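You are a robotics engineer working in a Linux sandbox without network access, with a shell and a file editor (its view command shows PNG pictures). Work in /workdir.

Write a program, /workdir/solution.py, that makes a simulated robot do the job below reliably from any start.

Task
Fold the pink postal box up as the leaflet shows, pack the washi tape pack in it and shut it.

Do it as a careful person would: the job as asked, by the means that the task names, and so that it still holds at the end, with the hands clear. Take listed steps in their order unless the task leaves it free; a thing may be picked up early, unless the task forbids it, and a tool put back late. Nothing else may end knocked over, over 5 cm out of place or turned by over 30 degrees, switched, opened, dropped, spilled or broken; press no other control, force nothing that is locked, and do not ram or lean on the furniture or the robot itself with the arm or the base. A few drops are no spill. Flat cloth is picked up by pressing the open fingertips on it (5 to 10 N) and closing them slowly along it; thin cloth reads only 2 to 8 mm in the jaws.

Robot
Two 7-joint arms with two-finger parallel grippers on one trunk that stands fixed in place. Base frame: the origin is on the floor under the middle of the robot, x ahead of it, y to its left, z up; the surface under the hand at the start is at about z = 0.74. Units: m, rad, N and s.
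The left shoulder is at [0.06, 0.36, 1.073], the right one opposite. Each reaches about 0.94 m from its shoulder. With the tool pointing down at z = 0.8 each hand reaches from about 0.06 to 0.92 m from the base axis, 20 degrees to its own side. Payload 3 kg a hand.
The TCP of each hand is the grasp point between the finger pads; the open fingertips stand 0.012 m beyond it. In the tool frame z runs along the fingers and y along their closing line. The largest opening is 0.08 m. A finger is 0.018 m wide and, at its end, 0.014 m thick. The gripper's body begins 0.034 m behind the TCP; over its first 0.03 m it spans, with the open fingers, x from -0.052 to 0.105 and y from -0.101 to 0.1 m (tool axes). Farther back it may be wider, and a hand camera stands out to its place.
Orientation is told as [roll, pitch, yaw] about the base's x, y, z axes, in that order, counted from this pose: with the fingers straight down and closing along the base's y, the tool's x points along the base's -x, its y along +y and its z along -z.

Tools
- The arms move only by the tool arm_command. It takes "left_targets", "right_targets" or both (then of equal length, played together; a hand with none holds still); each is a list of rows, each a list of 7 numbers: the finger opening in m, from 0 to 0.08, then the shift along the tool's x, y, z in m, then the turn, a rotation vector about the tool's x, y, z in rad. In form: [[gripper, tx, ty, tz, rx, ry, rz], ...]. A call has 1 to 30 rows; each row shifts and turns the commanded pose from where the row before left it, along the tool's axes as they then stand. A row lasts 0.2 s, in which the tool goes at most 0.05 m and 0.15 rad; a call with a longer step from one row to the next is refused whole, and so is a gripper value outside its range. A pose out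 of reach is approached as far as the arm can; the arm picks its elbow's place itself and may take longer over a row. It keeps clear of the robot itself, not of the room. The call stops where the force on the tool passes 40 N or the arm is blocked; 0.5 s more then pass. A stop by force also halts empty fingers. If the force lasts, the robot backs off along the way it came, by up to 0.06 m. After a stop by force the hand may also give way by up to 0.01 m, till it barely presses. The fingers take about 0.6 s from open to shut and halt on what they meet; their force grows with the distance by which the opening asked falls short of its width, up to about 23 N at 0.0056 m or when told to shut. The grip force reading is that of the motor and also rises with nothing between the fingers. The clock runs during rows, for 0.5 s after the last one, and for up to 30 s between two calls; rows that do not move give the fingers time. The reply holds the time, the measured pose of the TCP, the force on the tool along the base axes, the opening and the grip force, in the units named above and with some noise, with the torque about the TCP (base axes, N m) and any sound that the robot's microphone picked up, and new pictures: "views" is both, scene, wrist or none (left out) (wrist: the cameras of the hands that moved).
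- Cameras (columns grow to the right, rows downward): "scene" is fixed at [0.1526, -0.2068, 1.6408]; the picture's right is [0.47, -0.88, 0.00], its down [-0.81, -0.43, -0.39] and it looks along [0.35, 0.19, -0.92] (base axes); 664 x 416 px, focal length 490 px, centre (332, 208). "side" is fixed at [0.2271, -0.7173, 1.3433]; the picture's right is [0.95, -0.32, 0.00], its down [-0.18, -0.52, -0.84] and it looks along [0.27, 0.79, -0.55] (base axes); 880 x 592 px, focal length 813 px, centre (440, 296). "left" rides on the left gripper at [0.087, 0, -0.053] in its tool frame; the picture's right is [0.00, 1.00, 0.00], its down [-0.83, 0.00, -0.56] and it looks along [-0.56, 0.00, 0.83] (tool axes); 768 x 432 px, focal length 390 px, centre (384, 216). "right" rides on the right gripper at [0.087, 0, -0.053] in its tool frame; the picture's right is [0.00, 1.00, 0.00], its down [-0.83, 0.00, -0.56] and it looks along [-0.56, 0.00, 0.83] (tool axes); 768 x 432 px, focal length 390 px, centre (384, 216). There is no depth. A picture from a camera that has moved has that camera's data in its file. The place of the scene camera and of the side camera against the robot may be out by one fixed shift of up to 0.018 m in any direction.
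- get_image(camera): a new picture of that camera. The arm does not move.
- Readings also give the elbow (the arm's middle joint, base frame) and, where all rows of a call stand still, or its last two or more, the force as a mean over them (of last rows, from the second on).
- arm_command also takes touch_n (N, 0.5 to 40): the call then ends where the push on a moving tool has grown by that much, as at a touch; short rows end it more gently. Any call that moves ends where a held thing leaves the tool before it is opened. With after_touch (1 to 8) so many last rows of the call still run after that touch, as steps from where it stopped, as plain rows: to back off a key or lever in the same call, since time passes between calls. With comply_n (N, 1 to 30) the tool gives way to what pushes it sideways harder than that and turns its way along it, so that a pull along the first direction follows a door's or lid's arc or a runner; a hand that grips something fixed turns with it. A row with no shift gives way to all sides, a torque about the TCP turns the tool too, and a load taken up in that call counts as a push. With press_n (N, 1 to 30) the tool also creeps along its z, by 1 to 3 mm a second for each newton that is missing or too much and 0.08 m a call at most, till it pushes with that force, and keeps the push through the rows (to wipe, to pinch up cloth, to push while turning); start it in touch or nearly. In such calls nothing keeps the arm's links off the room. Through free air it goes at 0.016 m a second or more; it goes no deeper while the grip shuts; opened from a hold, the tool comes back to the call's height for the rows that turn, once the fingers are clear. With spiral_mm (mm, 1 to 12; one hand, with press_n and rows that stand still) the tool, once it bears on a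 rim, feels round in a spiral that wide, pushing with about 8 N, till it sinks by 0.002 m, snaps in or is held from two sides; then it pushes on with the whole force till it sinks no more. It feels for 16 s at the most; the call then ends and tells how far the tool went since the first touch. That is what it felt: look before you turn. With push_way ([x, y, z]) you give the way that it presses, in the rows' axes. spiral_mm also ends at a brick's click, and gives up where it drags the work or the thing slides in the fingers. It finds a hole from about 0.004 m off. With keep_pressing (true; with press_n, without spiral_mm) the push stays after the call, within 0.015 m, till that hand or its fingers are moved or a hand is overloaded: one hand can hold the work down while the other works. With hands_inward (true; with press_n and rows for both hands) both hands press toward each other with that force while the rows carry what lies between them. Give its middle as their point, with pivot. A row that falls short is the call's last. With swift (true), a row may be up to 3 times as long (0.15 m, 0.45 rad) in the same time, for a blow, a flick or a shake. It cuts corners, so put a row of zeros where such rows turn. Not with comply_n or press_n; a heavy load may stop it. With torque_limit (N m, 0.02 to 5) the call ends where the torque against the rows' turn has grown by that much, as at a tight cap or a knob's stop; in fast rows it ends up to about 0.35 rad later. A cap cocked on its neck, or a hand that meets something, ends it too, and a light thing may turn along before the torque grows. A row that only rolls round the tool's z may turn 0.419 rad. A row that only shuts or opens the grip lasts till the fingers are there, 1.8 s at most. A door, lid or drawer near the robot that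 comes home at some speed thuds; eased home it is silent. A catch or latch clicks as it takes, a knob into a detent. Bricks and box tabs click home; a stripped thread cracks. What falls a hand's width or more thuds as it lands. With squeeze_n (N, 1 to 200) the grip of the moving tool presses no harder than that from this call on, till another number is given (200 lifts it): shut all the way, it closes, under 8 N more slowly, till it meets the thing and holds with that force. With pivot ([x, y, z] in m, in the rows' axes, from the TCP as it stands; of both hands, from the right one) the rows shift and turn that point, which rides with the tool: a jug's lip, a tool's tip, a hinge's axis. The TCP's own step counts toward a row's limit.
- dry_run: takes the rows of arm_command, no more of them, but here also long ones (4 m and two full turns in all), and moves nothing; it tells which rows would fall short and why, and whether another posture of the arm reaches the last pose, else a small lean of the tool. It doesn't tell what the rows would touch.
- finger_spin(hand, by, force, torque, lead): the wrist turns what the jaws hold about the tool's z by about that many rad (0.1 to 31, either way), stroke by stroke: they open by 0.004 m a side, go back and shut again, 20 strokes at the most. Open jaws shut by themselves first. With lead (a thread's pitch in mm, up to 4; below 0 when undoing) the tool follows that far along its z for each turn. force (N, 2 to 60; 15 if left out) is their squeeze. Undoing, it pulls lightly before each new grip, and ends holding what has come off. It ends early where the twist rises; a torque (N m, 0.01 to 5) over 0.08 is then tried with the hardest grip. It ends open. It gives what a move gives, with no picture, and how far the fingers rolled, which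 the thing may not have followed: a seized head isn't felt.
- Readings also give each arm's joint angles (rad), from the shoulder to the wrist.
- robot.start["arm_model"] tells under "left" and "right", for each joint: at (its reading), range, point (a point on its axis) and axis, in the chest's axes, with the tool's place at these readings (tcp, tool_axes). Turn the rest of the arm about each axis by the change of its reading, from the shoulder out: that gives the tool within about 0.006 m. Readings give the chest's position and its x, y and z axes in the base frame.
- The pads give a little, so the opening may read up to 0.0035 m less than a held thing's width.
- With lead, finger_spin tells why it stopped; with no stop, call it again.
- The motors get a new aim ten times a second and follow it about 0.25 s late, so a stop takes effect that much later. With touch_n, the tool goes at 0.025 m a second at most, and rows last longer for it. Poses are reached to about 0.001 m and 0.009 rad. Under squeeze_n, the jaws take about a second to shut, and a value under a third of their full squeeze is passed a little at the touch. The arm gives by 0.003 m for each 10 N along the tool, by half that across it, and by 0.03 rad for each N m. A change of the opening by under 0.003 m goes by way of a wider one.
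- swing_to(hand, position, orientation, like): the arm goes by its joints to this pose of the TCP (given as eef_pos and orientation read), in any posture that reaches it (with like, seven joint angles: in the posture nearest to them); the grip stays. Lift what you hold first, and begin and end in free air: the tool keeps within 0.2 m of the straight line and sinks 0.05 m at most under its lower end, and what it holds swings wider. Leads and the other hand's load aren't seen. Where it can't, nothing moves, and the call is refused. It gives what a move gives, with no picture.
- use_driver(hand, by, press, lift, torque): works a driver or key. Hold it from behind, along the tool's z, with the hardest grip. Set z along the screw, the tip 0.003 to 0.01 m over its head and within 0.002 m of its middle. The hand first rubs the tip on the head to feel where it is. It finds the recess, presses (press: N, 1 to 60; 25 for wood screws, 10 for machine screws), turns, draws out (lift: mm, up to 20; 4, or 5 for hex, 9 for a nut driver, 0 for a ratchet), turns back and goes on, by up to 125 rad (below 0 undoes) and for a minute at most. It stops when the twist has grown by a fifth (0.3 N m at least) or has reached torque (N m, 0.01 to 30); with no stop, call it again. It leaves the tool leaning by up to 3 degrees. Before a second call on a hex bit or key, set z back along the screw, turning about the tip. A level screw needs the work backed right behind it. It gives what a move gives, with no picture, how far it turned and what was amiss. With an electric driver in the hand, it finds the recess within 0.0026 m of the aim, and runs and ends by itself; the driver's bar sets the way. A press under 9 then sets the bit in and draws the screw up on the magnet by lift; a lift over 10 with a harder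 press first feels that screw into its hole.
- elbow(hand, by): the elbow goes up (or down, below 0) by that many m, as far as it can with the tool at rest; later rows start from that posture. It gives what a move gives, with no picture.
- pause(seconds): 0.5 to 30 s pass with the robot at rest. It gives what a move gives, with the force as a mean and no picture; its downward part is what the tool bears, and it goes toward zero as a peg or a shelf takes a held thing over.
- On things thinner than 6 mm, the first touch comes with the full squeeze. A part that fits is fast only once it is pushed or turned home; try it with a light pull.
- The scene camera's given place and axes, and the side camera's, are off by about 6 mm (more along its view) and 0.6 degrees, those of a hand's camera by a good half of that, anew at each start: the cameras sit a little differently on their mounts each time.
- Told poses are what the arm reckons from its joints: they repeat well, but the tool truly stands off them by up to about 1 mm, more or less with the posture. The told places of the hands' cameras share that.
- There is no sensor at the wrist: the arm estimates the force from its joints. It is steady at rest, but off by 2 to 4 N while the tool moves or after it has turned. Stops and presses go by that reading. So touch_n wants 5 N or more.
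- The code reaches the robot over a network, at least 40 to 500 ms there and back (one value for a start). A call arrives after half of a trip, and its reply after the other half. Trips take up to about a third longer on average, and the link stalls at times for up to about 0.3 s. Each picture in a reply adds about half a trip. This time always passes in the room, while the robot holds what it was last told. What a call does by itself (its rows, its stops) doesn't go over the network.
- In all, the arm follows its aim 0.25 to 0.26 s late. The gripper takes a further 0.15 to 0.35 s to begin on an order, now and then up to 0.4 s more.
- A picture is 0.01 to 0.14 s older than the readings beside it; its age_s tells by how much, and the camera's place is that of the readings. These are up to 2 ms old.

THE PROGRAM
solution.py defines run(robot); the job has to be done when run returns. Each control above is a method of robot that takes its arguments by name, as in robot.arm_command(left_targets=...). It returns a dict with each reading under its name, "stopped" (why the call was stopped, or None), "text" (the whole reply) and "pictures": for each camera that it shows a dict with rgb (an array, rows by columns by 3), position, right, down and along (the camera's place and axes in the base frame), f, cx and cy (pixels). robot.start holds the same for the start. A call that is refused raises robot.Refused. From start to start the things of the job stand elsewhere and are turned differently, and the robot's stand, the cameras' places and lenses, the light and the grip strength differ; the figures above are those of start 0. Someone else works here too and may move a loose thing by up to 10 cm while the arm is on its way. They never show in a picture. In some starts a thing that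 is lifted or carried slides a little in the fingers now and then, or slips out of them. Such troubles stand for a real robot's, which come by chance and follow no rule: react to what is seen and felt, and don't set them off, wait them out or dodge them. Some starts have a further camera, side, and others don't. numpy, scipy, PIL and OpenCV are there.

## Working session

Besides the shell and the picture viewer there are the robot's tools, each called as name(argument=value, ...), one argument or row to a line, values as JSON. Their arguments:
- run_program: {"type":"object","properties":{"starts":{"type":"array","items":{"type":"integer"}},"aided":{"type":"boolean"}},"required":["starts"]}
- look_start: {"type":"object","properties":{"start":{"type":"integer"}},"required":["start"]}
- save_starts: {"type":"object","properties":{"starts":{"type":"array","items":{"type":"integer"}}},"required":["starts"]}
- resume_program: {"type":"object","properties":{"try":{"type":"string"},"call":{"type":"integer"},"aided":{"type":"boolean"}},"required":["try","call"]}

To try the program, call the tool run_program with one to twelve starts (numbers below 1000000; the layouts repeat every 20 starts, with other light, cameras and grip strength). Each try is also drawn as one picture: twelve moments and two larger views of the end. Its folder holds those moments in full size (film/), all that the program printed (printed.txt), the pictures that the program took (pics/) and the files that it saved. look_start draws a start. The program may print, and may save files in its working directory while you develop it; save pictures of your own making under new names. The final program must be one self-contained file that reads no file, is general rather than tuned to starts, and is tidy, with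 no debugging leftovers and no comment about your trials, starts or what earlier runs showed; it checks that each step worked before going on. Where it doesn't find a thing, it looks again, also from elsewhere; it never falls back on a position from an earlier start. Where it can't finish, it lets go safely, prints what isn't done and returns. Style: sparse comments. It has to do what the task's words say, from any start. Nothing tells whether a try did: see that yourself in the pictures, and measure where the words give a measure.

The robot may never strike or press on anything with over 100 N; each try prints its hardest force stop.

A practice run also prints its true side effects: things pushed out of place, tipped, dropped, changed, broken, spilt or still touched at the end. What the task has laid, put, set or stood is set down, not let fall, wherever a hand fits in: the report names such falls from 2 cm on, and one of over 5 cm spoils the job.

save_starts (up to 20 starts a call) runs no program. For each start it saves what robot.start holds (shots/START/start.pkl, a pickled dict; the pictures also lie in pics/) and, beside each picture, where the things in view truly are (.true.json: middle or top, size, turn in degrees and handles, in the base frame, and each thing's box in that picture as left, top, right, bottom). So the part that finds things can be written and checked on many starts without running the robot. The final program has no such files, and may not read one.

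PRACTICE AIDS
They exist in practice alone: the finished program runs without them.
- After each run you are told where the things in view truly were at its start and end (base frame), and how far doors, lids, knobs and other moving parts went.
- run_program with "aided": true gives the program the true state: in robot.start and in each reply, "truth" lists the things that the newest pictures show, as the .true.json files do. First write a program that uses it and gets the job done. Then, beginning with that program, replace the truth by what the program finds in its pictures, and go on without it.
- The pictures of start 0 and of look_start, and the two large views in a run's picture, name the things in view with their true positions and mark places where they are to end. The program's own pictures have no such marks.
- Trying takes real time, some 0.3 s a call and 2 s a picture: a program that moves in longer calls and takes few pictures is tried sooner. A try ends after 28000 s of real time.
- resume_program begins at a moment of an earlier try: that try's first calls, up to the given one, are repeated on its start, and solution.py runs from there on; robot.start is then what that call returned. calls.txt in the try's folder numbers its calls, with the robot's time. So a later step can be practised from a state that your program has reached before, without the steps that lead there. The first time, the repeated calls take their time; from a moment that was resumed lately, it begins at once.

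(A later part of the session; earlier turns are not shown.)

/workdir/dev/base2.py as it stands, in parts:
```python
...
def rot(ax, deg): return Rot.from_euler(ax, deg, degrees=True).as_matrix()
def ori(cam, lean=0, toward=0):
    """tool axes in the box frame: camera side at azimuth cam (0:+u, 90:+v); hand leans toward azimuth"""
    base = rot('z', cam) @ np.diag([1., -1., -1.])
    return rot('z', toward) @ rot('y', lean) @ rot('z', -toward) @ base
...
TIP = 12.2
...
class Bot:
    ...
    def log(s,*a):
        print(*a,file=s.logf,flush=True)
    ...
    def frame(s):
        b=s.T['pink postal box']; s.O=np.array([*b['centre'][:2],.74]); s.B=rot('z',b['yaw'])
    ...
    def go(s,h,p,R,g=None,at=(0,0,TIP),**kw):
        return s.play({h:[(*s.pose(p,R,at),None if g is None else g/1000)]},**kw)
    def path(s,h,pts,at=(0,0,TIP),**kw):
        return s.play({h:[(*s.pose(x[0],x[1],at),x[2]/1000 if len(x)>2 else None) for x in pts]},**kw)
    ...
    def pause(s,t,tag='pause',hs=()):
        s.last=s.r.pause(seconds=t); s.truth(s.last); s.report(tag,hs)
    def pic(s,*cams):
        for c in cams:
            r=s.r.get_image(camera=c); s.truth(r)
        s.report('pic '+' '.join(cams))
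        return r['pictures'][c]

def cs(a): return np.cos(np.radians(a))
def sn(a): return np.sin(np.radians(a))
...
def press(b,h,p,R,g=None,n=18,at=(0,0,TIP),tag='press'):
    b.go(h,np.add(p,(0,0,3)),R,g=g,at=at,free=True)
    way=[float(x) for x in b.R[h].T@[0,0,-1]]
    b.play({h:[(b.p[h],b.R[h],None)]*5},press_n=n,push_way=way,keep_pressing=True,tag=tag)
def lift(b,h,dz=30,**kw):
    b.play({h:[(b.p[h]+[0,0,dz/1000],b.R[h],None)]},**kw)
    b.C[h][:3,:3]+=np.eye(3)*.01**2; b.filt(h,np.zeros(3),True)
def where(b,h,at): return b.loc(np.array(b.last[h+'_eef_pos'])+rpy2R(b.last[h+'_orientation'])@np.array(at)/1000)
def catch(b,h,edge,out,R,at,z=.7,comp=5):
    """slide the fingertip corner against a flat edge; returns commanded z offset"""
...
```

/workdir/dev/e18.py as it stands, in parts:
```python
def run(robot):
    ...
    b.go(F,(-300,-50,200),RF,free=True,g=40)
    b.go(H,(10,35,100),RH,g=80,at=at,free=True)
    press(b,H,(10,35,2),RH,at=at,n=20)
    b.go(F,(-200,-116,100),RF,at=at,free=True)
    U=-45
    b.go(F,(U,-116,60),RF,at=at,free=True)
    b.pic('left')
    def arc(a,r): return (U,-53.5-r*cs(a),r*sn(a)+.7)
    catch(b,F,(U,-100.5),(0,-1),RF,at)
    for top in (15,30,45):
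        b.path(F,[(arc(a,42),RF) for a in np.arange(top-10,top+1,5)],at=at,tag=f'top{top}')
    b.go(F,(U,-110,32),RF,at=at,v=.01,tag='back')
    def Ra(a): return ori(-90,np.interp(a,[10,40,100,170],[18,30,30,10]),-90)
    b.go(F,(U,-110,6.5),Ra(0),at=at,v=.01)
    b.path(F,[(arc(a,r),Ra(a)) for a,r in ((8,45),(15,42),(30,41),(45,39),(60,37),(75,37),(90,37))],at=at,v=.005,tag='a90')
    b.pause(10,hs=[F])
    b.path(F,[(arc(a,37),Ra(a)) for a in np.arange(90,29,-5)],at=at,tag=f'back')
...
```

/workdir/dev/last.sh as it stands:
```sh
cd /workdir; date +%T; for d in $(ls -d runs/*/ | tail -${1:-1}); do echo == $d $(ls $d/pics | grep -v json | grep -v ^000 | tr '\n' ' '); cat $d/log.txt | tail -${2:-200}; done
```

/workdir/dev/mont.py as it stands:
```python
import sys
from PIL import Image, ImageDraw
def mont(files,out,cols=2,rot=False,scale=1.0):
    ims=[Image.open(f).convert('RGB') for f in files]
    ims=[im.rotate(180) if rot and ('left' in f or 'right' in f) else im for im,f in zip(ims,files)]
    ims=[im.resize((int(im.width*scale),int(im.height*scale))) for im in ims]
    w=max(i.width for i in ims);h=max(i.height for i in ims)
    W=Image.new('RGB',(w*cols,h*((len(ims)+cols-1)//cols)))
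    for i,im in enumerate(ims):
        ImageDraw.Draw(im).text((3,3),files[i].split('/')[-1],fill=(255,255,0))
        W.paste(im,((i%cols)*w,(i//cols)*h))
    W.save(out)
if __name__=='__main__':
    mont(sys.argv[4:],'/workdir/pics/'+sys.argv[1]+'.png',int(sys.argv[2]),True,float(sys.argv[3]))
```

run_program(
  starts=[10],
  aided=true,
)

```text
start 10: the program ran to its end; ended at 189 s after 47 calls; force stops 0; side effects: post box is still touched; picture: runs/018_start10/film.png
truly, at the start (base frame, m): pink postal box middle [0.424, -0.123, 0.741], turned -102.0 degrees; washi tape pack middle [0.556, 0.122, 0.75], turned -12.0 degrees; pink postal box inside top [0.428, -0.124, 0.742], turned -102.0 degrees; pink postal box right lid wing middle [0.555, -0.254, 0.741], turned to 0.0 degrees (shut 90.0, open 0.0); pink postal box right back ear middle [0.474, -0.248, 0.741], turned to 0.0 degrees (shut 90.0, open 0.0); pink postal box right inner wall middle [0.388, -0.286, 0.741], turned to 0.0 degrees (shut 90.0, open 0.0); pink postal box right wall top middle [0.394, -0.261, 0.741], turned to 0.0 degrees (shut 90.0, open 0.0); pink postal box right outer wall middle [0.399, -0.235, 0.741], turned to 0.0 degrees (shut 90.0, open 0.0); pink postal box lid middle [0.574, -0.156, 0.741], turned to -0.0 degrees (shut 90.0, open 0.0); letter peg middle [0.525, -0.5, 0.767], turned -90.0 degrees; pink postal box back wall middle [0.5, -0.139, 0.741], turned to -0.0 degrees (shut 90.0, open 0.0); letter peg middle [0.47, -0.5, 0.767], turned -90.0 degrees; letter peg middle [0.58, -0.5, 0.767], turned -90.0 degrees; pink postal box tuck flap middle [0.646, -0.171, 0.741], turned to -0.0 degrees (shut 90.0, open 0.0); letter rack middle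 [0.525, -0.5, 0.75], turned -90.0 degrees; pink postal box left inner wall middle [0.459, 0.04, 0.741], turned to 0.0 degrees (shut 90.0, open 0.0)
truly, at the end (base frame, m): pink postal box middle [0.426, -0.122, 0.741], turned -103.0 degrees; washi tape pack middle [0.556, 0.122, 0.75], turned -12.0 degrees; pink postal box inside top [0.43, -0.123, 0.742], turned -103.0 degrees; pink postal box back wall middle [0.502, -0.139, 0.741], turned to 0.0 degrees (shut 90.0, open 0.0); pink postal box front wall middle [0.351, -0.106, 0.742], turned to 1.7 degrees (shut 90.0, open 0.0); pink postal box left front ear middle [0.377, 0.003, 0.742], turned to -0.0 degrees (shut 90.0, open 0.0); pink postal box left outer wall middle [0.451, -0.01, 0.741], turned to 0.0 degrees (shut 90.0, open 0.0); pink postal box right back ear middle [0.476, -0.248, 0.741], turned to 0.0 degrees (shut 90.0, open 0.0); pink postal box right outer wall middle [0.402, -0.235, 0.741], turned to 0.2 degrees (shut 90.0, open 0.0); pink postal box left wall top middle [0.457, 0.016, 0.741], turned to -0.0 degrees (shut 90.0, open 0.0); pink postal box lid middle [0.577, -0.156, 0.741], turned to -0.0 degrees (shut 90.0, open 0.0); pink postal box left back ear middle [0.525, -0.03, 0.741], turned to 0.0 degrees (shut 90.0, open 0.0); pink postal box right wall top middle [0.396, -0.26, 0.741], turned to -0.0 degrees (shut 90.0, open 0.0); pink postal box left inner wall middle [0.463, 0.041, 0.741], turned to -0.0 degrees (shut 90.0, open 0.0); pink postal box right lid wing middle [0.557, -0.254, 0.741], turned to 0.0 degrees (shut 90.0, open 0.0); pink postal box right front ear middle [0.328, -0.215, 0.742], turned to -0.0 degrees (shut 90.0, open 0.0)
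truly, parts that move: pink postal box right lid wing turns from 90 (shut) to 0 (open) degrees: 0 at the start, 0 to 0 on the way, 0 at the end; pink postal box right back ear turns from 90 (shut) to 0 (open) degrees: 0 at the start, 0 to 0 on the way, 0 at the end; pink postal box right inner wall turns from 90 (shut) to 0 (open) degrees: 0 at the start, 0 to 0 on the way, -0 at the end; pink postal box right wall top turns from 90 (shut) to 0 (open) degrees: 0 at the start, 0 to 0 on the way, -0 at the end; pink postal box right outer wall turns from 90 (shut) to 0 (open) degrees: 0 at the start, 0 to 0.3 on the way, 0.2 at the end; pink postal box lid turns from 90 (shut) to 0 (open) degrees: -0 at the start, -0 to -0 on the way, -0 at the end; pink postal box back wall turns from 90 (shut) to 0 (open) degrees: -0 at the start, -0 to -0 on the way, 0 at the end; pink postal box tuck flap turns from 90 (shut) to 0 (open) degrees: -0 at the start, -0 to -0 on the way, -0 at the end
```

```bash
cd /workdir; sh dev/last.sh | cut -c1-250
```

```text
00:46:00
== runs/018_start10/ 009_left.png 039_side.png 040_left.png 053_side.png 054_left.png
[8] press r[ 9.5 28.3 7.8] e[-0.2 0.1 -2.7] F[ 3.2 -5.9 18.6] g80.0 |box[0. 0. 1.] -102/0
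[12] pic left |box[0. 0. 1.] -102/0
[24] catch zs[1.2 0.4 0.6 0.9] c0.9 z0.5 lag3.5 l[ -45.5 -107.7 1. ] e[-0.4 -3.4 -0.3] F[ 0.5 -9. 2.2] g39.7 |box[-0. 2. 1.] -103/0
[25] top15 l[ -44.9 -106.4 10.1] e[ 0.2 -3.5 -1.9] F[-1. -7.3 -1.4] g39.7 |box[-1. 3. 1.] -103/0 F=10
[27] top30 l[-45.1 -98.9 21.4] e[-0.1 -0.3 -0.7] F[ 0.9 -0.6 -1.5] g40.1 |box[-1. 3. 1.] -103/0 F=2
[28] top45 l[-45.6 -91.7 30.8] e[-0.6 0.2 -0. ] F[ 2.8 0.6 -1.8] g40.1 |box[-1. 3. 1.] -103/0 F=2
[30] back l[ -45.1 -118.4 32.6] e[-0.1 0.3 0.2] F[2. 1.8 1.3] g40.1 |box[-1. 3. 1.] -103/0 F=2
[35] a90 l[-44.8 -60.9 33.2] e[ 0.2 0.2 -0.1] F[ 0. -0.6 -0.8] g40.1 |box[-1. 3. 1.] -103/0 F=2
[46] pause l[-45. -61.1 33.3] e[-0. -0.1 -0. ] F[ 0.3 -1.7 -0.6] g40.1 |box[-1. 3. 1.] -103/0 F=2
[49] back l[-44.5 -93.3 15.9] e[ 0.5 -0. 0.4] F[2.2 0.4 1.1] g40.1 |box[-1. 3. 1.] -103/0 F=2
[53] top110 l[-44.7 -49.2 31.1] e[ 0.3 -0.6 -0.5] F[ 0.9 1.1 -0.8] g40.1 |box[-1. 3. 1.] -103/0 F=2
[55] pause l[-45. -48.8 31.4] e[ 0. -0.2 -0.2] F[ 0. 1.3 -2.2] g40.1 r[ 8.9 30.9 7.7] e[-0.9 2.7 -2.8] F[ 1.5 0.5 19.1] g80.0 |box[-1. 3. 1.] -103/0 F=2
[59] back l[-45.1 -93.3 15.1] e[-0.1 -0. -0.4] F[1.9 1.5 0.5] g40.1 |box[-1. 3. 1.] -103/0 F=2
[64] top130 l[-45.1 -38.1 25.6] e[-0.1 -0.3 -0.2] F[ 0.8 -0.5 0.2] g40.1 |box[-1. 3. 1.] -103/0 F=2
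[66] pause l[-45.2 -38.3 25.5] e[-0.2 -0.5 -0.3] F[ 0.3 -0.6 -0.2] g40.1 r[ 8.9 30.8 7.7] e[-0.9 2.6 -2.8] F[ 0.8 -1. 18.7] g80.0 |box[-1. 3. 1.] -103/0 F=2
[71] back l[-44.8 -94.2 15.4] e[ 0.2 -0.9 -0.1] F[-0.3 1. -0.7] g40.1 |box[-1. 3. 1.] -103/0 F=2
[77] top150 l[-44.4 -29.7 17.6] e[0.6 0.2 0.7] F[1.7 0.5 1.3] g40.1 |box[-1. 3. 1.] -103/0 F=2
[77] pic side left |box[-1. 3. 1.] -103/0 F=2
[79] pause l[-44.5 -29.9 17.4] e[ 0.5 -0. 0.5] F[2.6 0.6 0.6] g40.1 r[ 8.8 30.7 7.7] e[-0.9 2.4 -2.8] F[ 2.1 -2.7 20.8] g80.0 |box[-1. 3. 1.] -103/0 F=2
[85] back l[-44.8 -93.9 14.9] e[ 0.2 -0.6 -0.5] F[ 0.3 -1.8 2.5] g40.1 |box[-1. 3. 1.] -103/0 F=2
[92] top165 l[-45.2 -26.9 8.6] e[-0.2 -0.6 0.1] F[0. 0. 0.] g40.1 |box[-1. 3. 1.] -103/0 F=2
[93] pause l[-45.4 -26.8 8.6] e[-0.4 -0.5 0.1] F[ 1. 0. -0.2] g40.1 r[ 8.8 30.7 7.7] e[-0.9 2.4 -2.8] F[ 1.9 -1.8 19.9] g80.0 |box[-1. 3. 1.] -103/0 F=2
[100] back l[-44.8 -93.9 14.8] e[ 0.2 -0.6 -0.6] F[-0.1 0.4 -0.4] g40.1 |box[-1. 3. 1.] -103/0 F=2
[130] pause |box[-1. 3. 1.] -103/0 F=2
[161] pause |box[-1. 2. 1.] -103/0 F=2
[161] pic side left |box[-1. 2. 1.] -103/0 F=2
[164] inside l[-44.5 -35.7 36.4] e[0.5 0.6 0.4] F[-0.5 0.7 -0.3] g40.1 |box[-1. 2. 1.] -103/0 F=2
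[166] rev65 l[-45.5 -60.9 34.1] e[-0.5 -0.5 -0.1] F[ 0.9 1.2 -0.4] g40.1 |box[-1. 2. 1.] -103/0 F=2
[168] back l[-45.2 -42.3 36.4] e[-0.2 -0.7 -1.2] F[ 0.8 -2.1 -0.2] g40.1 |box[-1. 2. 1.] -103/0 F=2
[171] rev50 l[-45.4 -68.7 28.6] e[-0.4 -0.2 -0.4] F[-1.2 1.1 -0.3] g40.1 |box[-1. 2. 1.] -103/0 F=2
[174] back l[-45.2 -41.9 36.6] e[-0.2 -0.3 -1. ] F[-0.7 -0.9 0.1] g40.1 |box[-1. 2. 1.] -103/0 F=2
[177] rev35 l[-45.1 -75.7 21.3] e[-0. -0.6 -0.6] F[1.6 1. 2.3] g40.1 |box[-1. 2. 1.] -103/0 F=2
[181] back l[-45.3 -42.3 36.6] e[-0.3 -0.8 -1. ] F[ 0.1 -1. 0. ] g40.1 |box[-1. 2. 1.] -103/0 F=2
[185] rev20 l[-44.5 -80.6 12.8] e[ 0.5 -1. -0.6] F[ 0.3 -0.8 0.7] g40.1 |box[-1. 2. 1.] -103/0 F=2
[189] back l[-45.1 -41.9 37.3] e[-0.1 -0.3 -0.3] F[ 1.6 -1.5 -0.5] g40.1 |box[-1. 2. 1.] -103/0 F=2
```

```bash
cd /workdir; cat >> dev/base2.py <<'E'
def hover(b,h,edge,out,R,at,z=.6):
    edge=np.array([*edge,0.]); out=np.array([*out,0.]); Z=np.array([0,0,1.]); c=z+.5; zs=[]
    b.path(h,[(edge+7*out+4*Z,R),(edge+4*out+c*Z,R)],at=at,v=.004)
    for d in (2.5,1):
        zs.append(where(b,h,at)[2]); c+=np.clip(.8*(z-zs[-1]),-.7,.7)
        b.go(h,edge+d*out+c*Z,R,at=at)
    zs.append(where(b,h,at)[2]); c+=np.clip(.5*(z-zs[-1]),-.7,.7)
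    b.log('hover',np.array(zs),round(c,1))
    return c
E
python3 - <<'E'
s=open('/workdir/dev/e18.py').read()
a=s.index("    catch(b,F"); z=s.index("    def Ra(a)")
s=s[:a]+"""    for k in range(3):
        c=hover(b,F,(U,-100.5),(0,-1),RF,at)
        b.path(F,[((U,v,c),RF) for v in (-100,-98,-95.5)]+[(arc(a,41.5),RF) for a in (3,9,17,26,35,44,50)],at=at,tag='flick')
        b.go(F,(U,-110,32),RF,at=at,v=.01,tag='back',free=True)
        b.frame()
        if b.ang['F']>10: break
"""+s[z:]
open('/workdir/dev/e19.py','w').write(s)
E
cat dev/base2.py dev/e19.py > solution.py
```

```text
(no output)
```

run_program(
  starts=[10],
  aided=true,
)

```text
start 10: the program ran to its end; ended at 181 s after 43 calls; force stops 0; side effects: post box is still touched; picture: runs/019_start10/film.png
truly, at the start (base frame, m): pink postal box middle [0.424, -0.123, 0.741], turned -102.0 degrees; washi tape pack middle [0.556, 0.122, 0.75], turned -12.0 degrees; pink postal box inside top [0.428, -0.124, 0.742], turned -102.0 degrees; pink postal box right lid wing middle [0.555, -0.254, 0.741], turned to 0.0 degrees (shut 90.0, open 0.0); pink postal box right back ear middle [0.474, -0.248, 0.741], turned to 0.0 degrees (shut 90.0, open 0.0); pink postal box right inner wall middle [0.388, -0.286, 0.741], turned to 0.0 degrees (shut 90.0, open 0.0); pink postal box right wall top middle [0.394, -0.261, 0.741], turned to 0.0 degrees (shut 90.0, open 0.0); pink postal box right outer wall middle [0.399, -0.235, 0.741], turned to 0.0 degrees (shut 90.0, open 0.0); pink postal box lid middle [0.574, -0.156, 0.741], turned to -0.0 degrees (shut 90.0, open 0.0); letter peg middle [0.525, -0.5, 0.767], turned -90.0 degrees; pink postal box back wall middle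 [0.5, -0.139, 0.741], turned to -0.0 degrees (shut 90.0, open 0.0); letter peg middle [0.47, -0.5, 0.767], turned -90.0 degrees; letter peg middle [0.58, -0.5, 0.767], turned -90.0 degrees; pink postal box tuck flap middle [0.646, -0.171, 0.741], turned to -0.0 degrees (shut 90.0, open 0.0); letter rack middle [0.525, -0.5, 0.75], turned -90.0 degrees; pink postal box left inner wall middle [0.459, 0.04, 0.741], turned to 0.0 degrees (shut 90.0, open 0.0)
truly, at the end (base frame, m): pink postal box middle [0.421, -0.12, 0.741], turned -104.0 degrees; washi tape pack middle [0.556, 0.122, 0.75], turned -12.0 degrees; pink postal box inside top [0.425, -0.121, 0.742], turned -104.0 degrees; pink postal box back wall middle [0.496, -0.139, 0.741], turned to 0.1 degrees (shut 90.0, open 0.0); pink postal box front wall middle [0.355, -0.104, 0.759], turned to 51.3 degrees (shut 90.0, open 0.0); pink postal box left front ear middle [0.381, 0.004, 0.757], turned to -4.8 degrees (shut 90.0, open 0.0); pink postal box left outer wall middle [0.449, -0.009, 0.741], turned to 0.7 degrees (shut 90.0, open 0.0); pink postal box right back ear middle [0.467, -0.247, 0.741], turned to 0.2 degrees (shut 90.0, open 0.0); pink postal box right outer wall middle [0.393, -0.232, 0.741], turned to 0.1 degrees (shut 90.0, open 0.0); pink postal box left wall top middle [0.455, 0.017, 0.742], turned to -0.0 degrees (shut 90.0, open 0.0); pink postal box lid middle [0.57, -0.158, 0.741], turned to -0.0 degrees (shut 90.0, open 0.0); pink postal box left back ear middle [0.522, -0.031, 0.741], turned to 0.7 degrees (shut 90.0, open 0.0); pink postal box left inner wall middle [0.461, 0.042, 0.742], turned to -0.0 degrees (shut 90.0, open 0.0); pink postal box right wall top middle [0.387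, -0.257, 0.741], turned to -0.0 degrees (shut 90.0, open 0.0); pink postal box right lid wing middle [0.548, -0.255, 0.741], turned to 0.0 degrees (shut 90.0, open 0.0); pink postal box right front ear middle [0.327, -0.212, 0.757], turned to -4.8 degrees (shut 90.0, open 0.0)
truly, parts that move: pink postal box right lid wing turns from 90 (shut) to 0 (open) degrees: 0 at the start, 0 to 0.1 on the way, 0 at the end; pink postal box right back ear turns from 90 (shut) to 0 (open) degrees: 0 at the start, 0 to 0.2 on the way, 0.2 at the end; pink postal box right inner wall turns from 90 (shut) to 0 (open) degrees: 0 at the start, 0 to 0 on the way, -0 at the end; pink postal box right wall top turns from 90 (shut) to 0 (open) degrees: 0 at the start, 0 to 0 on the way, -0 at the end; pink postal box right outer wall turns from 90 (shut) to 0 (open) degrees: 0 at the start, 0 to 0.4 on the way, 0.1 at the end; pink postal box lid turns from 90 (shut) to 0 (open) degrees: -0 at the start, -0.1 to -0 on the way, -0 at the end; pink postal box back wall turns from 90 (shut) to 0 (open) degrees: -0 at the start, -0 to 3.6 on the way, 0.1 at the end; pink postal box tuck flap turns from 90 (shut) to 0 (open) degrees: -0 at the start, -0 to -0 on the way, -0 at the end
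```

```bash
cd /workdir; sh dev/last.sh | cut -c1-250
```

```text
00:47:49
== runs/019_start10/ 009_left.png 034_side.png 035_left.png 048_side.png 049_left.png
[8] press r[10. 28.7 7.9] e[-0.1 0.6 -2.6] F[ 3.1 -4.6 19.2] g79.6 |box[0. 0. 1.] -102/0
[11] pic left |box[0. 0. 1.] -102/0
hover [1.4 0.4 0.7] 0.6
[20] flick l[-44.7 -93. 34. ] e[ 0.3 -4.1 1.1] F[ -1.1 -11.1 5.3] g39.5 |box[-1. 4. 1.] -103/0 F=42
[22] back l[ -45.2 -118.1 32.8] e[-0.2 0.4 0.3] F[2.1 0.1 0.5] g40.1 |box[-1. 4. 1.] -103/0 F=16
[27] a90 l[-44.7 -61.4 33.8] e[ 0.3 -0.3 0.5] F[ 0.5 -2.6 0. ] g40.1 |box[0. 0. 1.] -103/0 F=92
[38] pause l[-44.9 -61.3 33.8] e[ 0.1 -0.3 0.5] F[ 0.4 -2.6 -1. ] g40.1 |box[0. 0. 1.] -103/0 F=92
[41] back l[-44.3 -93.5 15.3] e[ 0.7 -0.2 -0.1] F[ 0.9 1.2 -0.2] g40.1 |box[0. 0. 1.] -103/0 F=53
[46] top110 l[-44.3 -48.9 31.3] e[ 0.7 -0.3 -0.2] F[ 0.9 -0.6 -1.5] g40.1 |box[0. 0. 1.] -103/0 F=112
[47] pause l[-44.4 -48.8 31.7] e[ 0.7 -0.2 0.1] F[-0.1 -0. -1.4] g40.1 r[ 9.8 28.3 7.4] e[-0.7 3.8 -3. ] F[ 0.2 2. 20.7] g80.0 |box[0. 0. 1.] -103/0 F=112
[52] back l[-44.7 -93.1 15.4] e[0.3 0.2 0. ] F[ 0.6 0.4 -0.6] g40.1 |box[0. 0. 1.] -103/0 F=62
[57] top130 l[-44.6 -38.5 26.1] e[ 0.4 -0.7 0.3] F[ 2. -1.3 -0.4] g39.9 |box[0. 0. 1.] -103/0 F=132
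[58] pause l[-44.5 -38.4 26.1] e[ 0.5 -0.6 0.3] F[ 1.9 -0.3 0.2] g40.1 r[ 9.8 28.1 7.4] e[-0.6 3.6 -3. ] F[ 0.4 1.6 20.8] g80.0 |box[0. 0. 1.] -103/0 F=132
[63] back l[-44.8 -93.7 14.9] e[ 0.2 -0.3 -0.5] F[-0.3 -0.9 1.6] g40.1 |box[ 0. -1. 1.] -103/0 F=74
[69] top150 l[-44.3 -32.2 19.5] e[ 0.7 -2.3 2.7] F[-0.8 -9.7 7.3] g39.9 |box[0. 0. 1.] -103/0 F=147 lfe=-18 rfe=-18
[69] pic side left |box[0. 0. 1.] -103/0 F=148 lfe=-24 rfe=-24
[72] pause l[-44.4 -31.3 18. ] e[ 0.6 -1.4 1.2] F[ 0.6 -6.7 4.1] g39.9 r[ 9.8 28.1 7.5] e[-0.6 3.6 -3. ] F[ 0.2 0.5 20.5] g80.0 |box[0. 0. 1.] -103/0 F=149 lfe=-28 rfe=-28
[78] back l[-45. -93.7 14.5] e[ 0. -0.3 -0.9] F[ 0.9 0.7 -1.3] g40.1 |box[0. 0. 1.] -103/0 F=85 lfe=-11 rfe=-11
[84] top165 l[-44.3 -28.8 13.5] e[ 0.7 -2.5 5. ] F[ -3.6 -10.6 13.9] g39.7 |box[0. 0. 1.] -103/0 F=158 lfe=-54 rfe=-54
[86] pause l[-44.3 -27.9 11.3] e[ 0.7 -1.6 2.8] F[-1.4 -9.5 9.1] g39.7 r[ 9.9 28.2 7.4] e[-0.5 3.6 -3. ] F[-0.1 1.2 21.3] g80.0 |box[0. 0. 1.] -103/0 F=162 lfe=-74 rfe=-74
[92] back l[-45.1 -93.3 14.5] e[-0.1 0. -0.9] F[ 1.9 0.7 -0.6] g40.1 |box[0. 0. 1.] -103/0 F=93 lfe=-38 rfe=-38
[123] pause |box[ 0. -1. 1.] -103/0 F=93 lfe=-38 rfe=-38
[154] pause |box[ 0. -1. 1.] -103/0 F=93 lfe=-38 rfe=-38
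[154] pic side left |box[ 0. -1. 1.] -103/0 F=93 lfe=-38 rfe=-38
[156] inside l[-44.2 -36.3 35.7] e[ 0.7 0. -0.3] F[0.8 0.8 0.2] g40.1 |box[ 0. -1. 1.] -103/0 F=93 lfe=-38 rfe=-38
[159] rev65 l[-44.2 -56.8 37.5] e[0.6 3.6 3.3] F[0.7 5.8 5.4] g40.3 |box[ 0. -2. 3.] -102/2 F=71 B=2 lfe=-33 rfe=-38
[161] back l[-44.8 -41.9 36.8] e[ 0.2 -0.3 -0.8] F[ 1.4 -2.5 -0.3] g40.1 |box[ 1. -3. 1.] -102/0 F=82 lfe=-32 rfe=-38
[164] rev50 l[-44.8 -63.3 34.4] e[-0. 5.2 5.4] F[-1.4 8.6 10.6] g39.7 |box[ 0. -5. 4.] -102/3 F=59 B=4 lfe=-26 rfe=-35
[166] back l[-44.3 -41.7 37. ] e[ 0.6 -0.1 -0.6] F[-0.6 -0. -1.3] g40.1 |box[ 0. -6. 1.] -103/0 F=79 lfe=-24 rfe=-29
[170] rev35 l[-45.1 -75.2 20.9] e[-0. -0.1 -1. ] F[0.4 0.7 1.7] g40.1 |box[-1. -8. 1.] -104/0 F=38 lfe=-3 rfe=-3
[173] back l[-44.7 -42.1 36.8] e[ 0.3 -0.5 -0.8] F[ 0.4 -2.3 -0.3] g40.1 |box[-1. -8. 1.] -104/0 F=70 lfe=-11 rfe=-11
[177] rev20 l[-44.8 -79.7 13.1] e[ 0.2 -0.2 -0.3] F[1.1 1.2 3.2] g40.1 |box[-1. -7. 1.] -104/0 F=21 lfe=-1 rfe=-1
[181] back l[-45. -42. 36.8] e[-0. -0.4 -0.8] F[ 1.6 -1.5 0.2] g40.1 |box[-1. -7. 1.] -104/0 F=51 lfe=-5 rfe=-5
```

```bash
cd /workdir; ls pics; ls runs/002*/pics runs/003*/pics | grep png | head -40
```

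```text
all0.png
all1.png
m.png
m1.png
m2.png
m3.png
r1.png
r2.png
r3.png
000_left.png
000_right.png
000_scene.png
000_side.png
003_right.png
005_right.png
008_right.png
010_right.png
012_right.png
014_right.png
017_right.png
019_right.png
021_right.png
024_right.png
026_right.png
031_right.png
032_side.png
036_right.png
037_side.png
041_right.png
042_side.png
046_right.png
047_side.png
000_left.png
000_right.png
000_scene.png
000_side.png
002_right.png
003_side.png
025_right.png
026_side.png
037_right.png
038_side.png
```

```bash
cd /workdir; python3 dev/mont.py m 4 0.4 $(ls runs/002*/pics/*right.png | head -12)
```

```text
(no output)
```

View /workdir/pics/m.png

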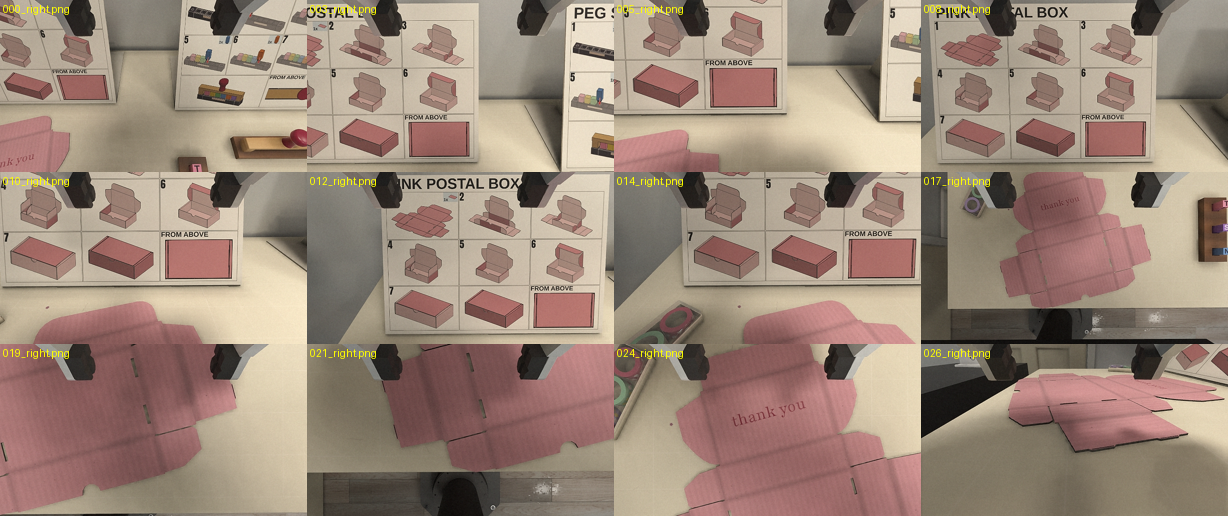

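```bash
cd /workdir; cat > dev/steps.py <<'E'
XB=(-8.7,0,TIP); XC=(8.7,0,TIP)
def az(s): return 0 if s>0 else 180
def hand(s): return Rr if s>0 else L
def hold_flap(b,s,n=12):
    h=hand(s); R=ori(az(s),15,az(s))
    b.go(h,(s*178,0,90),R,g=66,at=XC,free=True)
    press(b,h,(s*178,0,2),R,at=XC,n=n)
def step_front(b):
    b.frame(); F=L; RF=ori(-90,3,90); U=0
    hold_flap(b,1)
    b.go(F,(U,-112,70),RF,at=XB,g=40,free=True)
    b.pic('right'); b.frame()
    def arc(a,r): return (U,-53.5-r*cs(a),r*sn(a)+.7)
    for k in range(3):
        c=hover(b,F,(U,-100.5),(0,-1),RF,XB)
        b.path(F,[((U,v,c),RF) for v in (-100,-98,-96.5)]+[(arc(a,42.5),RF) for a in (3,9,17,26,35,44,50)],at=XB,tag='flick')
        b.go(F,(U,-110,32),RF,at=XB,v=.01,tag='back',free=True)
        b.frame()
        if b.ang['F']>10: break
    R=ori(-90,18,-90)
    b.go(F,(U,-108,7),R,at=XB,v=.01)
    b.path(F,[(arc(a,r),R) for a,r in [(8,46),(14,42),(22,40),(32,39)]+[(a,38) for a in range(42,143,10)]+[(142,38)]*12],at=XB,tag='over')
    b.path(F,[(arc(a,38),R) for a in range(132,60,-15)]+[((U,-75,90),R)],at=XB,tag='front done',free=True)
    lift(b,Rr,60)
def step_back(b):
    b.frame(); F=Rr; RF=ori(-90,3,-90); U=0
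    b.go(L,(-178,0,110),ori(-135),free=True)
    hold_flap(b,-1)
    b.path(F,[((150,100,120),ori(-45)),((U,255,60),RF,40)],at=XC,free=True)
    b.pic('scene'); b.frame()
    def arc(a,r,u=U): return (u,53.5+r*cs(a),r*sn(a)+.7)
    for k in range(2):
        c=hover(b,F,(U,248),(0,1),RF,XC)
        b.path(F,[((U,v,c),RF) for v in (247.5,246,244.5)]+[(arc(a,190),RF) for a in (1,3,6,10,15,20,26,32,38,44,50)],at=XC,tag='flick')
        b.pic('side')
        b.go(F,arc(47,235),RF,at=XC,v=.01,tag='back',free=True)
        b.pause(1)
        b.frame()
        if b.ang['B']>5: break
    b.pic('side')
E
cat > dev/e20.py <<'E'
def run(robot):
    b=Bot(robot)
    step_front(b)
    step_back(b)
E
cat dev/base2.py dev/steps.py dev/e20.py > solution.py
```

```text
(no output)
```

run_program(
  starts=[16],
  aided=true,
)

```text
start 16: the program ran to its end; ended at 88 s after 46 calls; force stops 0; side effects: post box left inner is still touched; picture: runs/020_start16/film.png
truly, at the start (base frame, m): pink postal box middle [0.359, -0.101, 0.741], turned -94.0 degrees; washi tape pack middle [0.578, 0.098, 0.75], turned 55.0 degrees; pink postal box inside top [0.363, -0.101, 0.742], turned -94.0 degrees; pink postal box right back ear middle [0.427, -0.218, 0.741], turned to 0.0 degrees (shut 90.0, open 0.0); pink postal box right lid wing middle [0.507, -0.212, 0.741], turned to 0.0 degrees (shut 90.0, open 0.0); leaflet middle [0.784, -0.115, 0.873], turned -90.0 degrees; pink postal box right inner wall middle [0.347, -0.267, 0.741], turned to 0.0 degrees (shut 90.0, open 0.0); pink postal box right wall top middle [0.349, -0.242, 0.741], turned to 0.0 degrees (shut 90.0, open 0.0); letter peg middle [0.475, -0.5, 0.767], turned -90.0 degrees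; pink postal box left lid wing middle [0.522, -0.013, 0.741], turned to 0.0 degrees (shut 90.0, open 0.0); pink postal box right outer wall middle [0.351, -0.215, 0.741], turned to 0.0 degrees (shut 90.0, open 0.0); letter peg middle [0.42, -0.5, 0.767], turned -90.0 degrees; letter peg middle [0.53, -0.5, 0.767], turned -90.0 degrees; letter rack middle [0.475, -0.5, 0.75], turned -90.0 degrees; pink postal box lid middle [0.513, -0.112, 0.741], turned to -0.0 degrees (shut 90.0, open 0.0); pink postal box back wall middle [0.437, -0.106, 0.741], turned to -0.0 degrees (shut 90.0, open 0.0)
truly, at the end (base frame, m): pink postal box middle [0.408, -0.115, 0.741], turned -112.0 degrees; washi tape pack middle [0.578, 0.098, 0.75], turned 55.0 degrees; pink postal box inside top [0.412, -0.117, 0.742], turned -112.0 degrees; pink postal box left inner wall middle [0.47, 0.04, 0.741], turned to 0.2 degrees (shut 90.0, open 0.0); pink postal box left wall top middle [0.461, 0.016, 0.741], turned to -0.2 degrees (shut 90.0, open 0.0); pink postal box left outer wall middle [0.451, -0.009, 0.741], turned to -0.0 degrees (shut 90.0, open 0.0); pink postal box left front ear middle [0.379, 0.016, 0.742], turned to 1.2 degrees (shut 90.0, open 0.0); pink postal box left back ear middle [0.52, -0.04, 0.744], turned to 1.0 degrees (shut 90.0, open 0.0); pink postal box tuck flap middle [0.616, -0.198, 0.775], turned to 1.1 degrees (shut 90.0, open 0.0); pink postal box left lid wing middle [0.589, -0.08, 0.759], turned to 0.3 degrees (shut 90.0, open 0.0); pink postal box lid middle [0.55, -0.172, 0.758], turned to 6.1 degrees (shut 90.0, open 0.0); pink postal box front wall middle [0.337, -0.087, 0.741], turned to 0.4 degrees (shut 90.0, open 0.0); pink postal box back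 wall middle [0.48, -0.144, 0.744], turned to 6.7 degrees (shut 90.0, open 0.0); pink postal box right lid wing middle [0.515, -0.266, 0.759], turned to 0.6 degrees (shut 90.0, open 0.0); leaflet middle [0.784, -0.115, 0.873], turned -90.0 degrees; pink postal box right back ear middle [0.437, -0.247, 0.744], turned to 1.1 degrees (shut 90.0, open 0.0)
truly, parts that move: pink postal box right back ear turns from 90 (shut) to 0 (open) degrees: 0 at the start, 0 to 1.4 on the way, 1.1 at the end; pink postal box right lid wing turns from 90 (shut) to 0 (open) degrees: 0 at the start, 0 to 0.7 on the way, 0.6 at the end; pink postal box right inner wall turns from 90 (shut) to 0 (open) degrees: 0 at the start, 0 to 7.1 on the way, 0.3 at the end; pink postal box right wall top turns from 90 (shut) to 0 (open) degrees: 0 at the start, -0.3 to 6.6 on the way, -0.3 at the end; pink postal box left lid wing turns from 90 (shut) to 0 (open) degrees: 0 at the start, 0 to 0.3 on the way, 0.3 at the end; pink postal box right outer wall turns from 90 (shut) to 0 (open) degrees: 0 at the start, -0.1 to 0.6 on the way, 0 at the end; pink postal box lid turns from 90 (shut) to 0 (open) degrees: -0 at the start, -0.1 to 26 on the way, 6.1 at the end; pink postal box back wall turns from 90 (shut) to 0 (open) degrees: -0 at the start, -1.3 to 30 on the way, 6.7 at the end
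```

```bash
cd /workdir; sh dev/last.sh | cut -c1-250
```

```text
00:52:31
== runs/020_start16/ 006_right.png 039_scene.png 045_side.png 056_side.png 060_side.png
[6] press r[168.9 -0.2 4.4] e[-0.3 -0.3 -2.7] F[-0.6 0.5 9.4] g66.0 |box[0. 0. 1.] -94/0
[9] pic right |box[0. 0. 1.] -94/0
hover [2.  0.9 1.1] -0.0
[18] flick l[ -0.8 -92.8 32.9] e[-0.8 -3.2 -0.8] F[-2.7 -6.2 -1.4] g39.6 |box[ 7. 20. 35.] -100/14 F=8 B=-1 RT=7 RI=7
[19] back l[ -0.4 -119.5 33.2] e[-0.2 -0.4 0.4] F[ 0.6 -0.6 -0.4] g39.9 |box[ 2. 19. 1.] -100/0 rbe=1
hover [1.7 0.7 1. ] 0.1
[27] flick l[ 0.5 -89.5 34.5] e[ 0.4 -0. 0.8] F[ 0. -2.3 -2.1] g39.9 |box[ 2. 17. 1.] -104/0 rbe=1
[28] back l[ 0.6 -119. 32.8] e[ 0.4 -0.3 0.3] F[-0.7 0.5 -3.6] g39.9 |box[ 2. 17. 1.] -104/0 rbe=1
hover [1.6 0.5 0.5] 0.6
[35] flick l[ -0.4 -91.9 32.8] e[-0.3 -2.3 -0.9] F[-1.5 -7.1 -3.2] g39.6 |box[ 7. 20. 34.] -111/14 F=8 B=-1 rbe=1 RT=6 RI=7
[36] back l[ 0.7 -119.2 33. ] e[ 0.5 -0.4 0.4] F[ 1.4 1.4 -1.5] g39.9 |box[ 3. 20. 1.] -111/0 rfe=1 rbe=1
[44] over l[ 1.2 -31.9 21.8] e[ 1.2 -0.1 0.4] F[ 1.5 -0.7 -0.6] g39.9 |box[ 0. -1. 1.] -110/0 rfe=1 rbe=1
[46] front done l[ 0.3 -83.2 87.4] e[0.2 0.1 0.1] F[ 0.7 0.6 -3.7] g39.9 |box[ 0. -1. 1.] -110/0 rfe=1 rbe=1
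[53] press l[-169.1 -0.4 4.5] e[ 0.4 -0.4 -2.7] F[-1.1 -5.4 11.3] g66.1 |box[0. 0. 1.] -110/0 rfe=1 rbe=1
[57] pic scene |box[0. 0. 1.] -110/0 rfe=1? rbe=1
hover [2.  1.1 1.1] -0.2
[66] flick r[ 0.4 183.9 146.6] e[ 0.4 -0.4 -0.1] F[-0.3 -0.3 -0.7] g39.9 |box[-0. -2. 2.] -111/0 B=-1 lbe=1 rfe=1? rbe=1 LO=-1 lid=5
[66] pic side |box[-0. -2. 2.] -111/0 B=-1 lbe=1 rfe=1? rbe=1 LO=-1 lid=5
[68] back r[ 0.8 221.8 174. ] e[ 0.4 -0.4 0.6] F[-0.6 -0.7 0.6] g39.9 |box[-0. -2. 2.] -111/0 B=-1 lbe=1 rfe=1? rbe=1 LO=-1 lid=5
[69] pause |box[-0. -2. 2.] -111/0 B=-1 lbe=1 rfe=1? rbe=1 LO=-1 lid=5
hover [0.9 0.9 0.7] 0.6
[85] flick r[ 1.6 184.1 145.7] e[ 1.6 -0.2 -1. ] F[ 1. 1.2 -0.2] g39.9 |box[-0. -2. 1.] -112/0 B=30 lfe=1 lbe=1 rfe=1? rbe=1 lid=26 tk=3
[85] pic side |box[-0. -2. 2.] -112/0 B=30 lfe=1 lbe=1 rfe=1? rbe=1 lid=26 tk=3
[86] back r[ 1.9 223. 173. ] e[ 1.3 0.4 -0. ] F[ 0.5 -0.1 0.1] g39.9 |box[-0. -2. 1.] -112/0 B=7 lfe=1 lbe=1 rfe=1? rbe=1 lid=6 tk=1
[88] pause |box[-0. -2. 1.] -112/0 B=7 lfe=1 lbe=1 rfe=1? rbe=1 lid=6 tk=1
[88] pic side |box[0. 0. 1.] -112/0 B=7 lfe=1 lbe=1 rfe=1? rbe=1 lid=6 tk=1
```

```bash
cd /workdir; python3 - <<'E'
s=open('dev/steps.py').read()
s=s.replace("""    hold_flap(b,1)
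    b.go(F,(U,-112,70),RF,at=XB,g=40,free=True)
    b.pic('right'); b.frame()""","""    RH=ori(-90,38,90); U=-40
    b.go(F,(-300,-50,200),RF,free=True,g=30)
    b.go(Rr,(10,38,100),RH,g=80,at=XB,free=True)
    press(b,Rr,(10,38,2),RH,at=XB,n=16)
    b.path(F,[((-200,-116,100),RF),((U,-112,60),RF)],at=XB,free=True)
    b.pic('left'); b.frame()""")
s=s.replace("""    lift(b,Rr,60)
def step_back""","""    b.go(L,(-178,-50,130),ori(-135),free=True)
    lift(b,Rr,70)
def step_back""")
s=s.replace("""    b.go(L,(-178,0,110),ori(-135),free=True)
""","")
s=s.replace("((150,100,120),ori(-45)),","")
s+='''
def step_back2(b):
    F=Rr; b.frame(); U=108
    def R(lean,out): return rot('x',-lean)@ori(0,out,0)
    def pt(a,l,h): return np.array([U,53.5+48*cs(a)+h*cs(a+l),1+48*sn(a)+h*sn(a+l)])
    g=50; at=(0,-g/2,TIP)
    b.path(F,[((U,215,150),R(0,0),g),((U,215,70),R(20,0),g)],at=at,free=True)
    b.pic('right')
    b.path(F,[((U,202,30),R(30,0)),((U,198,11),R(30,0)),((U,176,12),R(30,0))],at=at,v=.01,tag='under')
    b.path(F,[(pt(a,0,73),R(np.interp(a,[10,50],[30,35]),np.interp(a,[10,35],[0,25]))) for a in range(10,51,5)],at=at,tag='fork')
    b.pic('side')
    b.path(F,[(pt(45,12,73),R(33,25),0)],v=.005,tag='pinch')
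    b.pause(.5,hs=[F])
    seq=[(a,np.interp(a,[45,90,143],[12,-5,-32])) for a in np.linspace(50,143,16)]
    b.path(F,[(pt(a,l,73),R(90-a-l,25)) for a,l in seq[:7]],tag='mid')
    b.path(F,[(pt(a,l,73),R(90-a-l,25)) for a,l in seq[7:]],tag='over')
    b.pic('side')
    b.pause(2)
    seq=[(a,np.interp(a,[86,143],[-10,-32])) for a in np.linspace(138,86,8)]
    b.path(F,[(pt(a,l,73),R(90-a-l,25)) for a,l in seq],tag='return')
    b.path(F,[(pt(86,-10,73),R(14,25),30)])
    b.path(F,[(pt(86,-10,110)+(40,0,0),R(14,25),30)],free=True,tag='released')
    b.pic('side')
'''
open('dev/steps.py','w').write(s)
E
cat > dev/e20.py <<'E'
def run(robot):
    b=Bot(robot)
    step_front(b)
    step_back(b)
    step_back2(b)
E
cat dev/base2.py dev/steps.py dev/e20.py > solution.py
```

```text
(no output)
```

run_program(
  starts=[16],
  aided=true,
)

```text
start 16: the program ran to its end; ended at 97 s after 52 calls; force stops 0; side effects: post box left inner is still touched; picture: runs/021_start16/film.png
truly, at the start (base frame, m): pink postal box middle [0.359, -0.101, 0.741], turned -94.0 degrees; washi tape pack middle [0.578, 0.098, 0.75], turned 55.0 degrees; pink postal box inside top [0.363, -0.101, 0.742], turned -94.0 degrees; pink postal box right back ear middle [0.427, -0.218, 0.741], turned to 0.0 degrees (shut 90.0, open 0.0); pink postal box right lid wing middle [0.507, -0.212, 0.741], turned to 0.0 degrees (shut 90.0, open 0.0); leaflet middle [0.784, -0.115, 0.873], turned -90.0 degrees; pink postal box right inner wall middle [0.347, -0.267, 0.741], turned to 0.0 degrees (shut 90.0, open 0.0); pink postal box right wall top middle [0.349, -0.242, 0.741], turned to 0.0 degrees (shut 90.0, open 0.0); letter peg middle [0.475, -0.5, 0.767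], turned -90.0 degrees; pink postal box left lid wing middle [0.522, -0.013, 0.741], turned to 0.0 degrees (shut 90.0, open 0.0); pink postal box right outer wall middle [0.351, -0.215, 0.741], turned to 0.0 degrees (shut 90.0, open 0.0); letter peg middle [0.42, -0.5, 0.767], turned -90.0 degrees; letter peg middle [0.53, -0.5, 0.767], turned -90.0 degrees; letter rack middle [0.475, -0.5, 0.75], turned -90.0 degrees; pink postal box lid middle [0.513, -0.112, 0.741], turned to -0.0 degrees (shut 90.0, open 0.0); pink postal box back wall middle [0.437, -0.106, 0.741], turned to -0.0 degrees (shut 90.0, open 0.0)
truly, at the end (base frame, m): pink postal box middle [0.363, -0.1, 0.741], turned -95.0 degrees; washi tape pack middle [0.578, 0.098, 0.75], turned 55.0 degrees; pink postal box inside top [0.367, -0.1, 0.742], turned -95.0 degrees; pink postal box left inner wall middle [0.379, 0.066, 0.741], turned to 0.4 degrees (shut 90.0, open 0.0); pink postal box left wall top middle [0.376, 0.041, 0.741], turned to -0.3 degrees (shut 90.0, open 0.0); pink postal box left outer wall middle [0.374, 0.015, 0.741], turned to -0.0 degrees (shut 90.0, open 0.0); pink postal box left front ear middle [0.315, 0.017, 0.763], turned to -0.8 degrees (shut 90.0, open 0.0); pink postal box left back ear middle [0.449, 0.004, 0.744], turned to 1.2 degrees (shut 90.0, open 0.0); pink postal box right back ear middle [0.428, -0.218, 0.743], turned to -0.2 degrees (shut 90.0, open 0.0); pink postal box left lid wing middle [0.526, -0.015, 0.759], turned to -0.0 degrees (shut 90.0, open 0.0); pink postal box right lid wing middle [0.507, -0.214, 0.759], turned to 1.2 degrees (shut 90.0, open 0.0); pink postal box front wall middle [0.304, -0.094, 0.764], turned to 77.1 degrees (shut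 90.0, open 0.0); pink postal box right wall top middle [0.349, -0.241, 0.741], turned to 0.0 degrees (shut 90.0, open 0.0); pink postal box right inner wall middle [0.347, -0.266, 0.741], turned to -0.1 degrees (shut 90.0, open 0.0); pink postal box right outer wall middle [0.352, -0.214, 0.741], turned to 0.4 degrees (shut 90.0, open 0.0); pink postal box back wall middle [0.44, -0.107, 0.744], turned to 6.6 degrees (shut 90.0, open 0.0)
truly, parts that move: pink postal box right back ear turns from 90 (shut) to 0 (open) degrees: 0 at the start, -0.2 to 0 on the way, -0.2 at the end; pink postal box right lid wing turns from 90 (shut) to 0 (open) degrees: 0 at the start, -2.7 to 6.1 on the way, 1.2 at the end; pink postal box right inner wall turns from 90 (shut) to 0 (open) degrees: 0 at the start, -0.1 to 0 on the way, -0.1 at the end; pink postal box right wall top turns from 90 (shut) to 0 (open) degrees: 0 at the start, -0.1 to 0 on the way, 0 at the end; pink postal box left lid wing turns from 90 (shut) to 0 (open) degrees: 0 at the start, 0 to 0 on the way, -0 at the end; pink postal box right outer wall turns from 90 (shut) to 0 (open) degrees: 0 at the start, 0 to 0.4 on the way, 0.4 at the end; pink postal box lid turns from 90 (shut) to 0 (open) degrees: -0 at the start, -0 to 24.3 on the way, 7.5 at the end; pink postal box back wall turns from 90 (shut) to 0 (open) degrees: -0 at the start, -1.3 to 31.1 on the way, 6.6 at the end
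```

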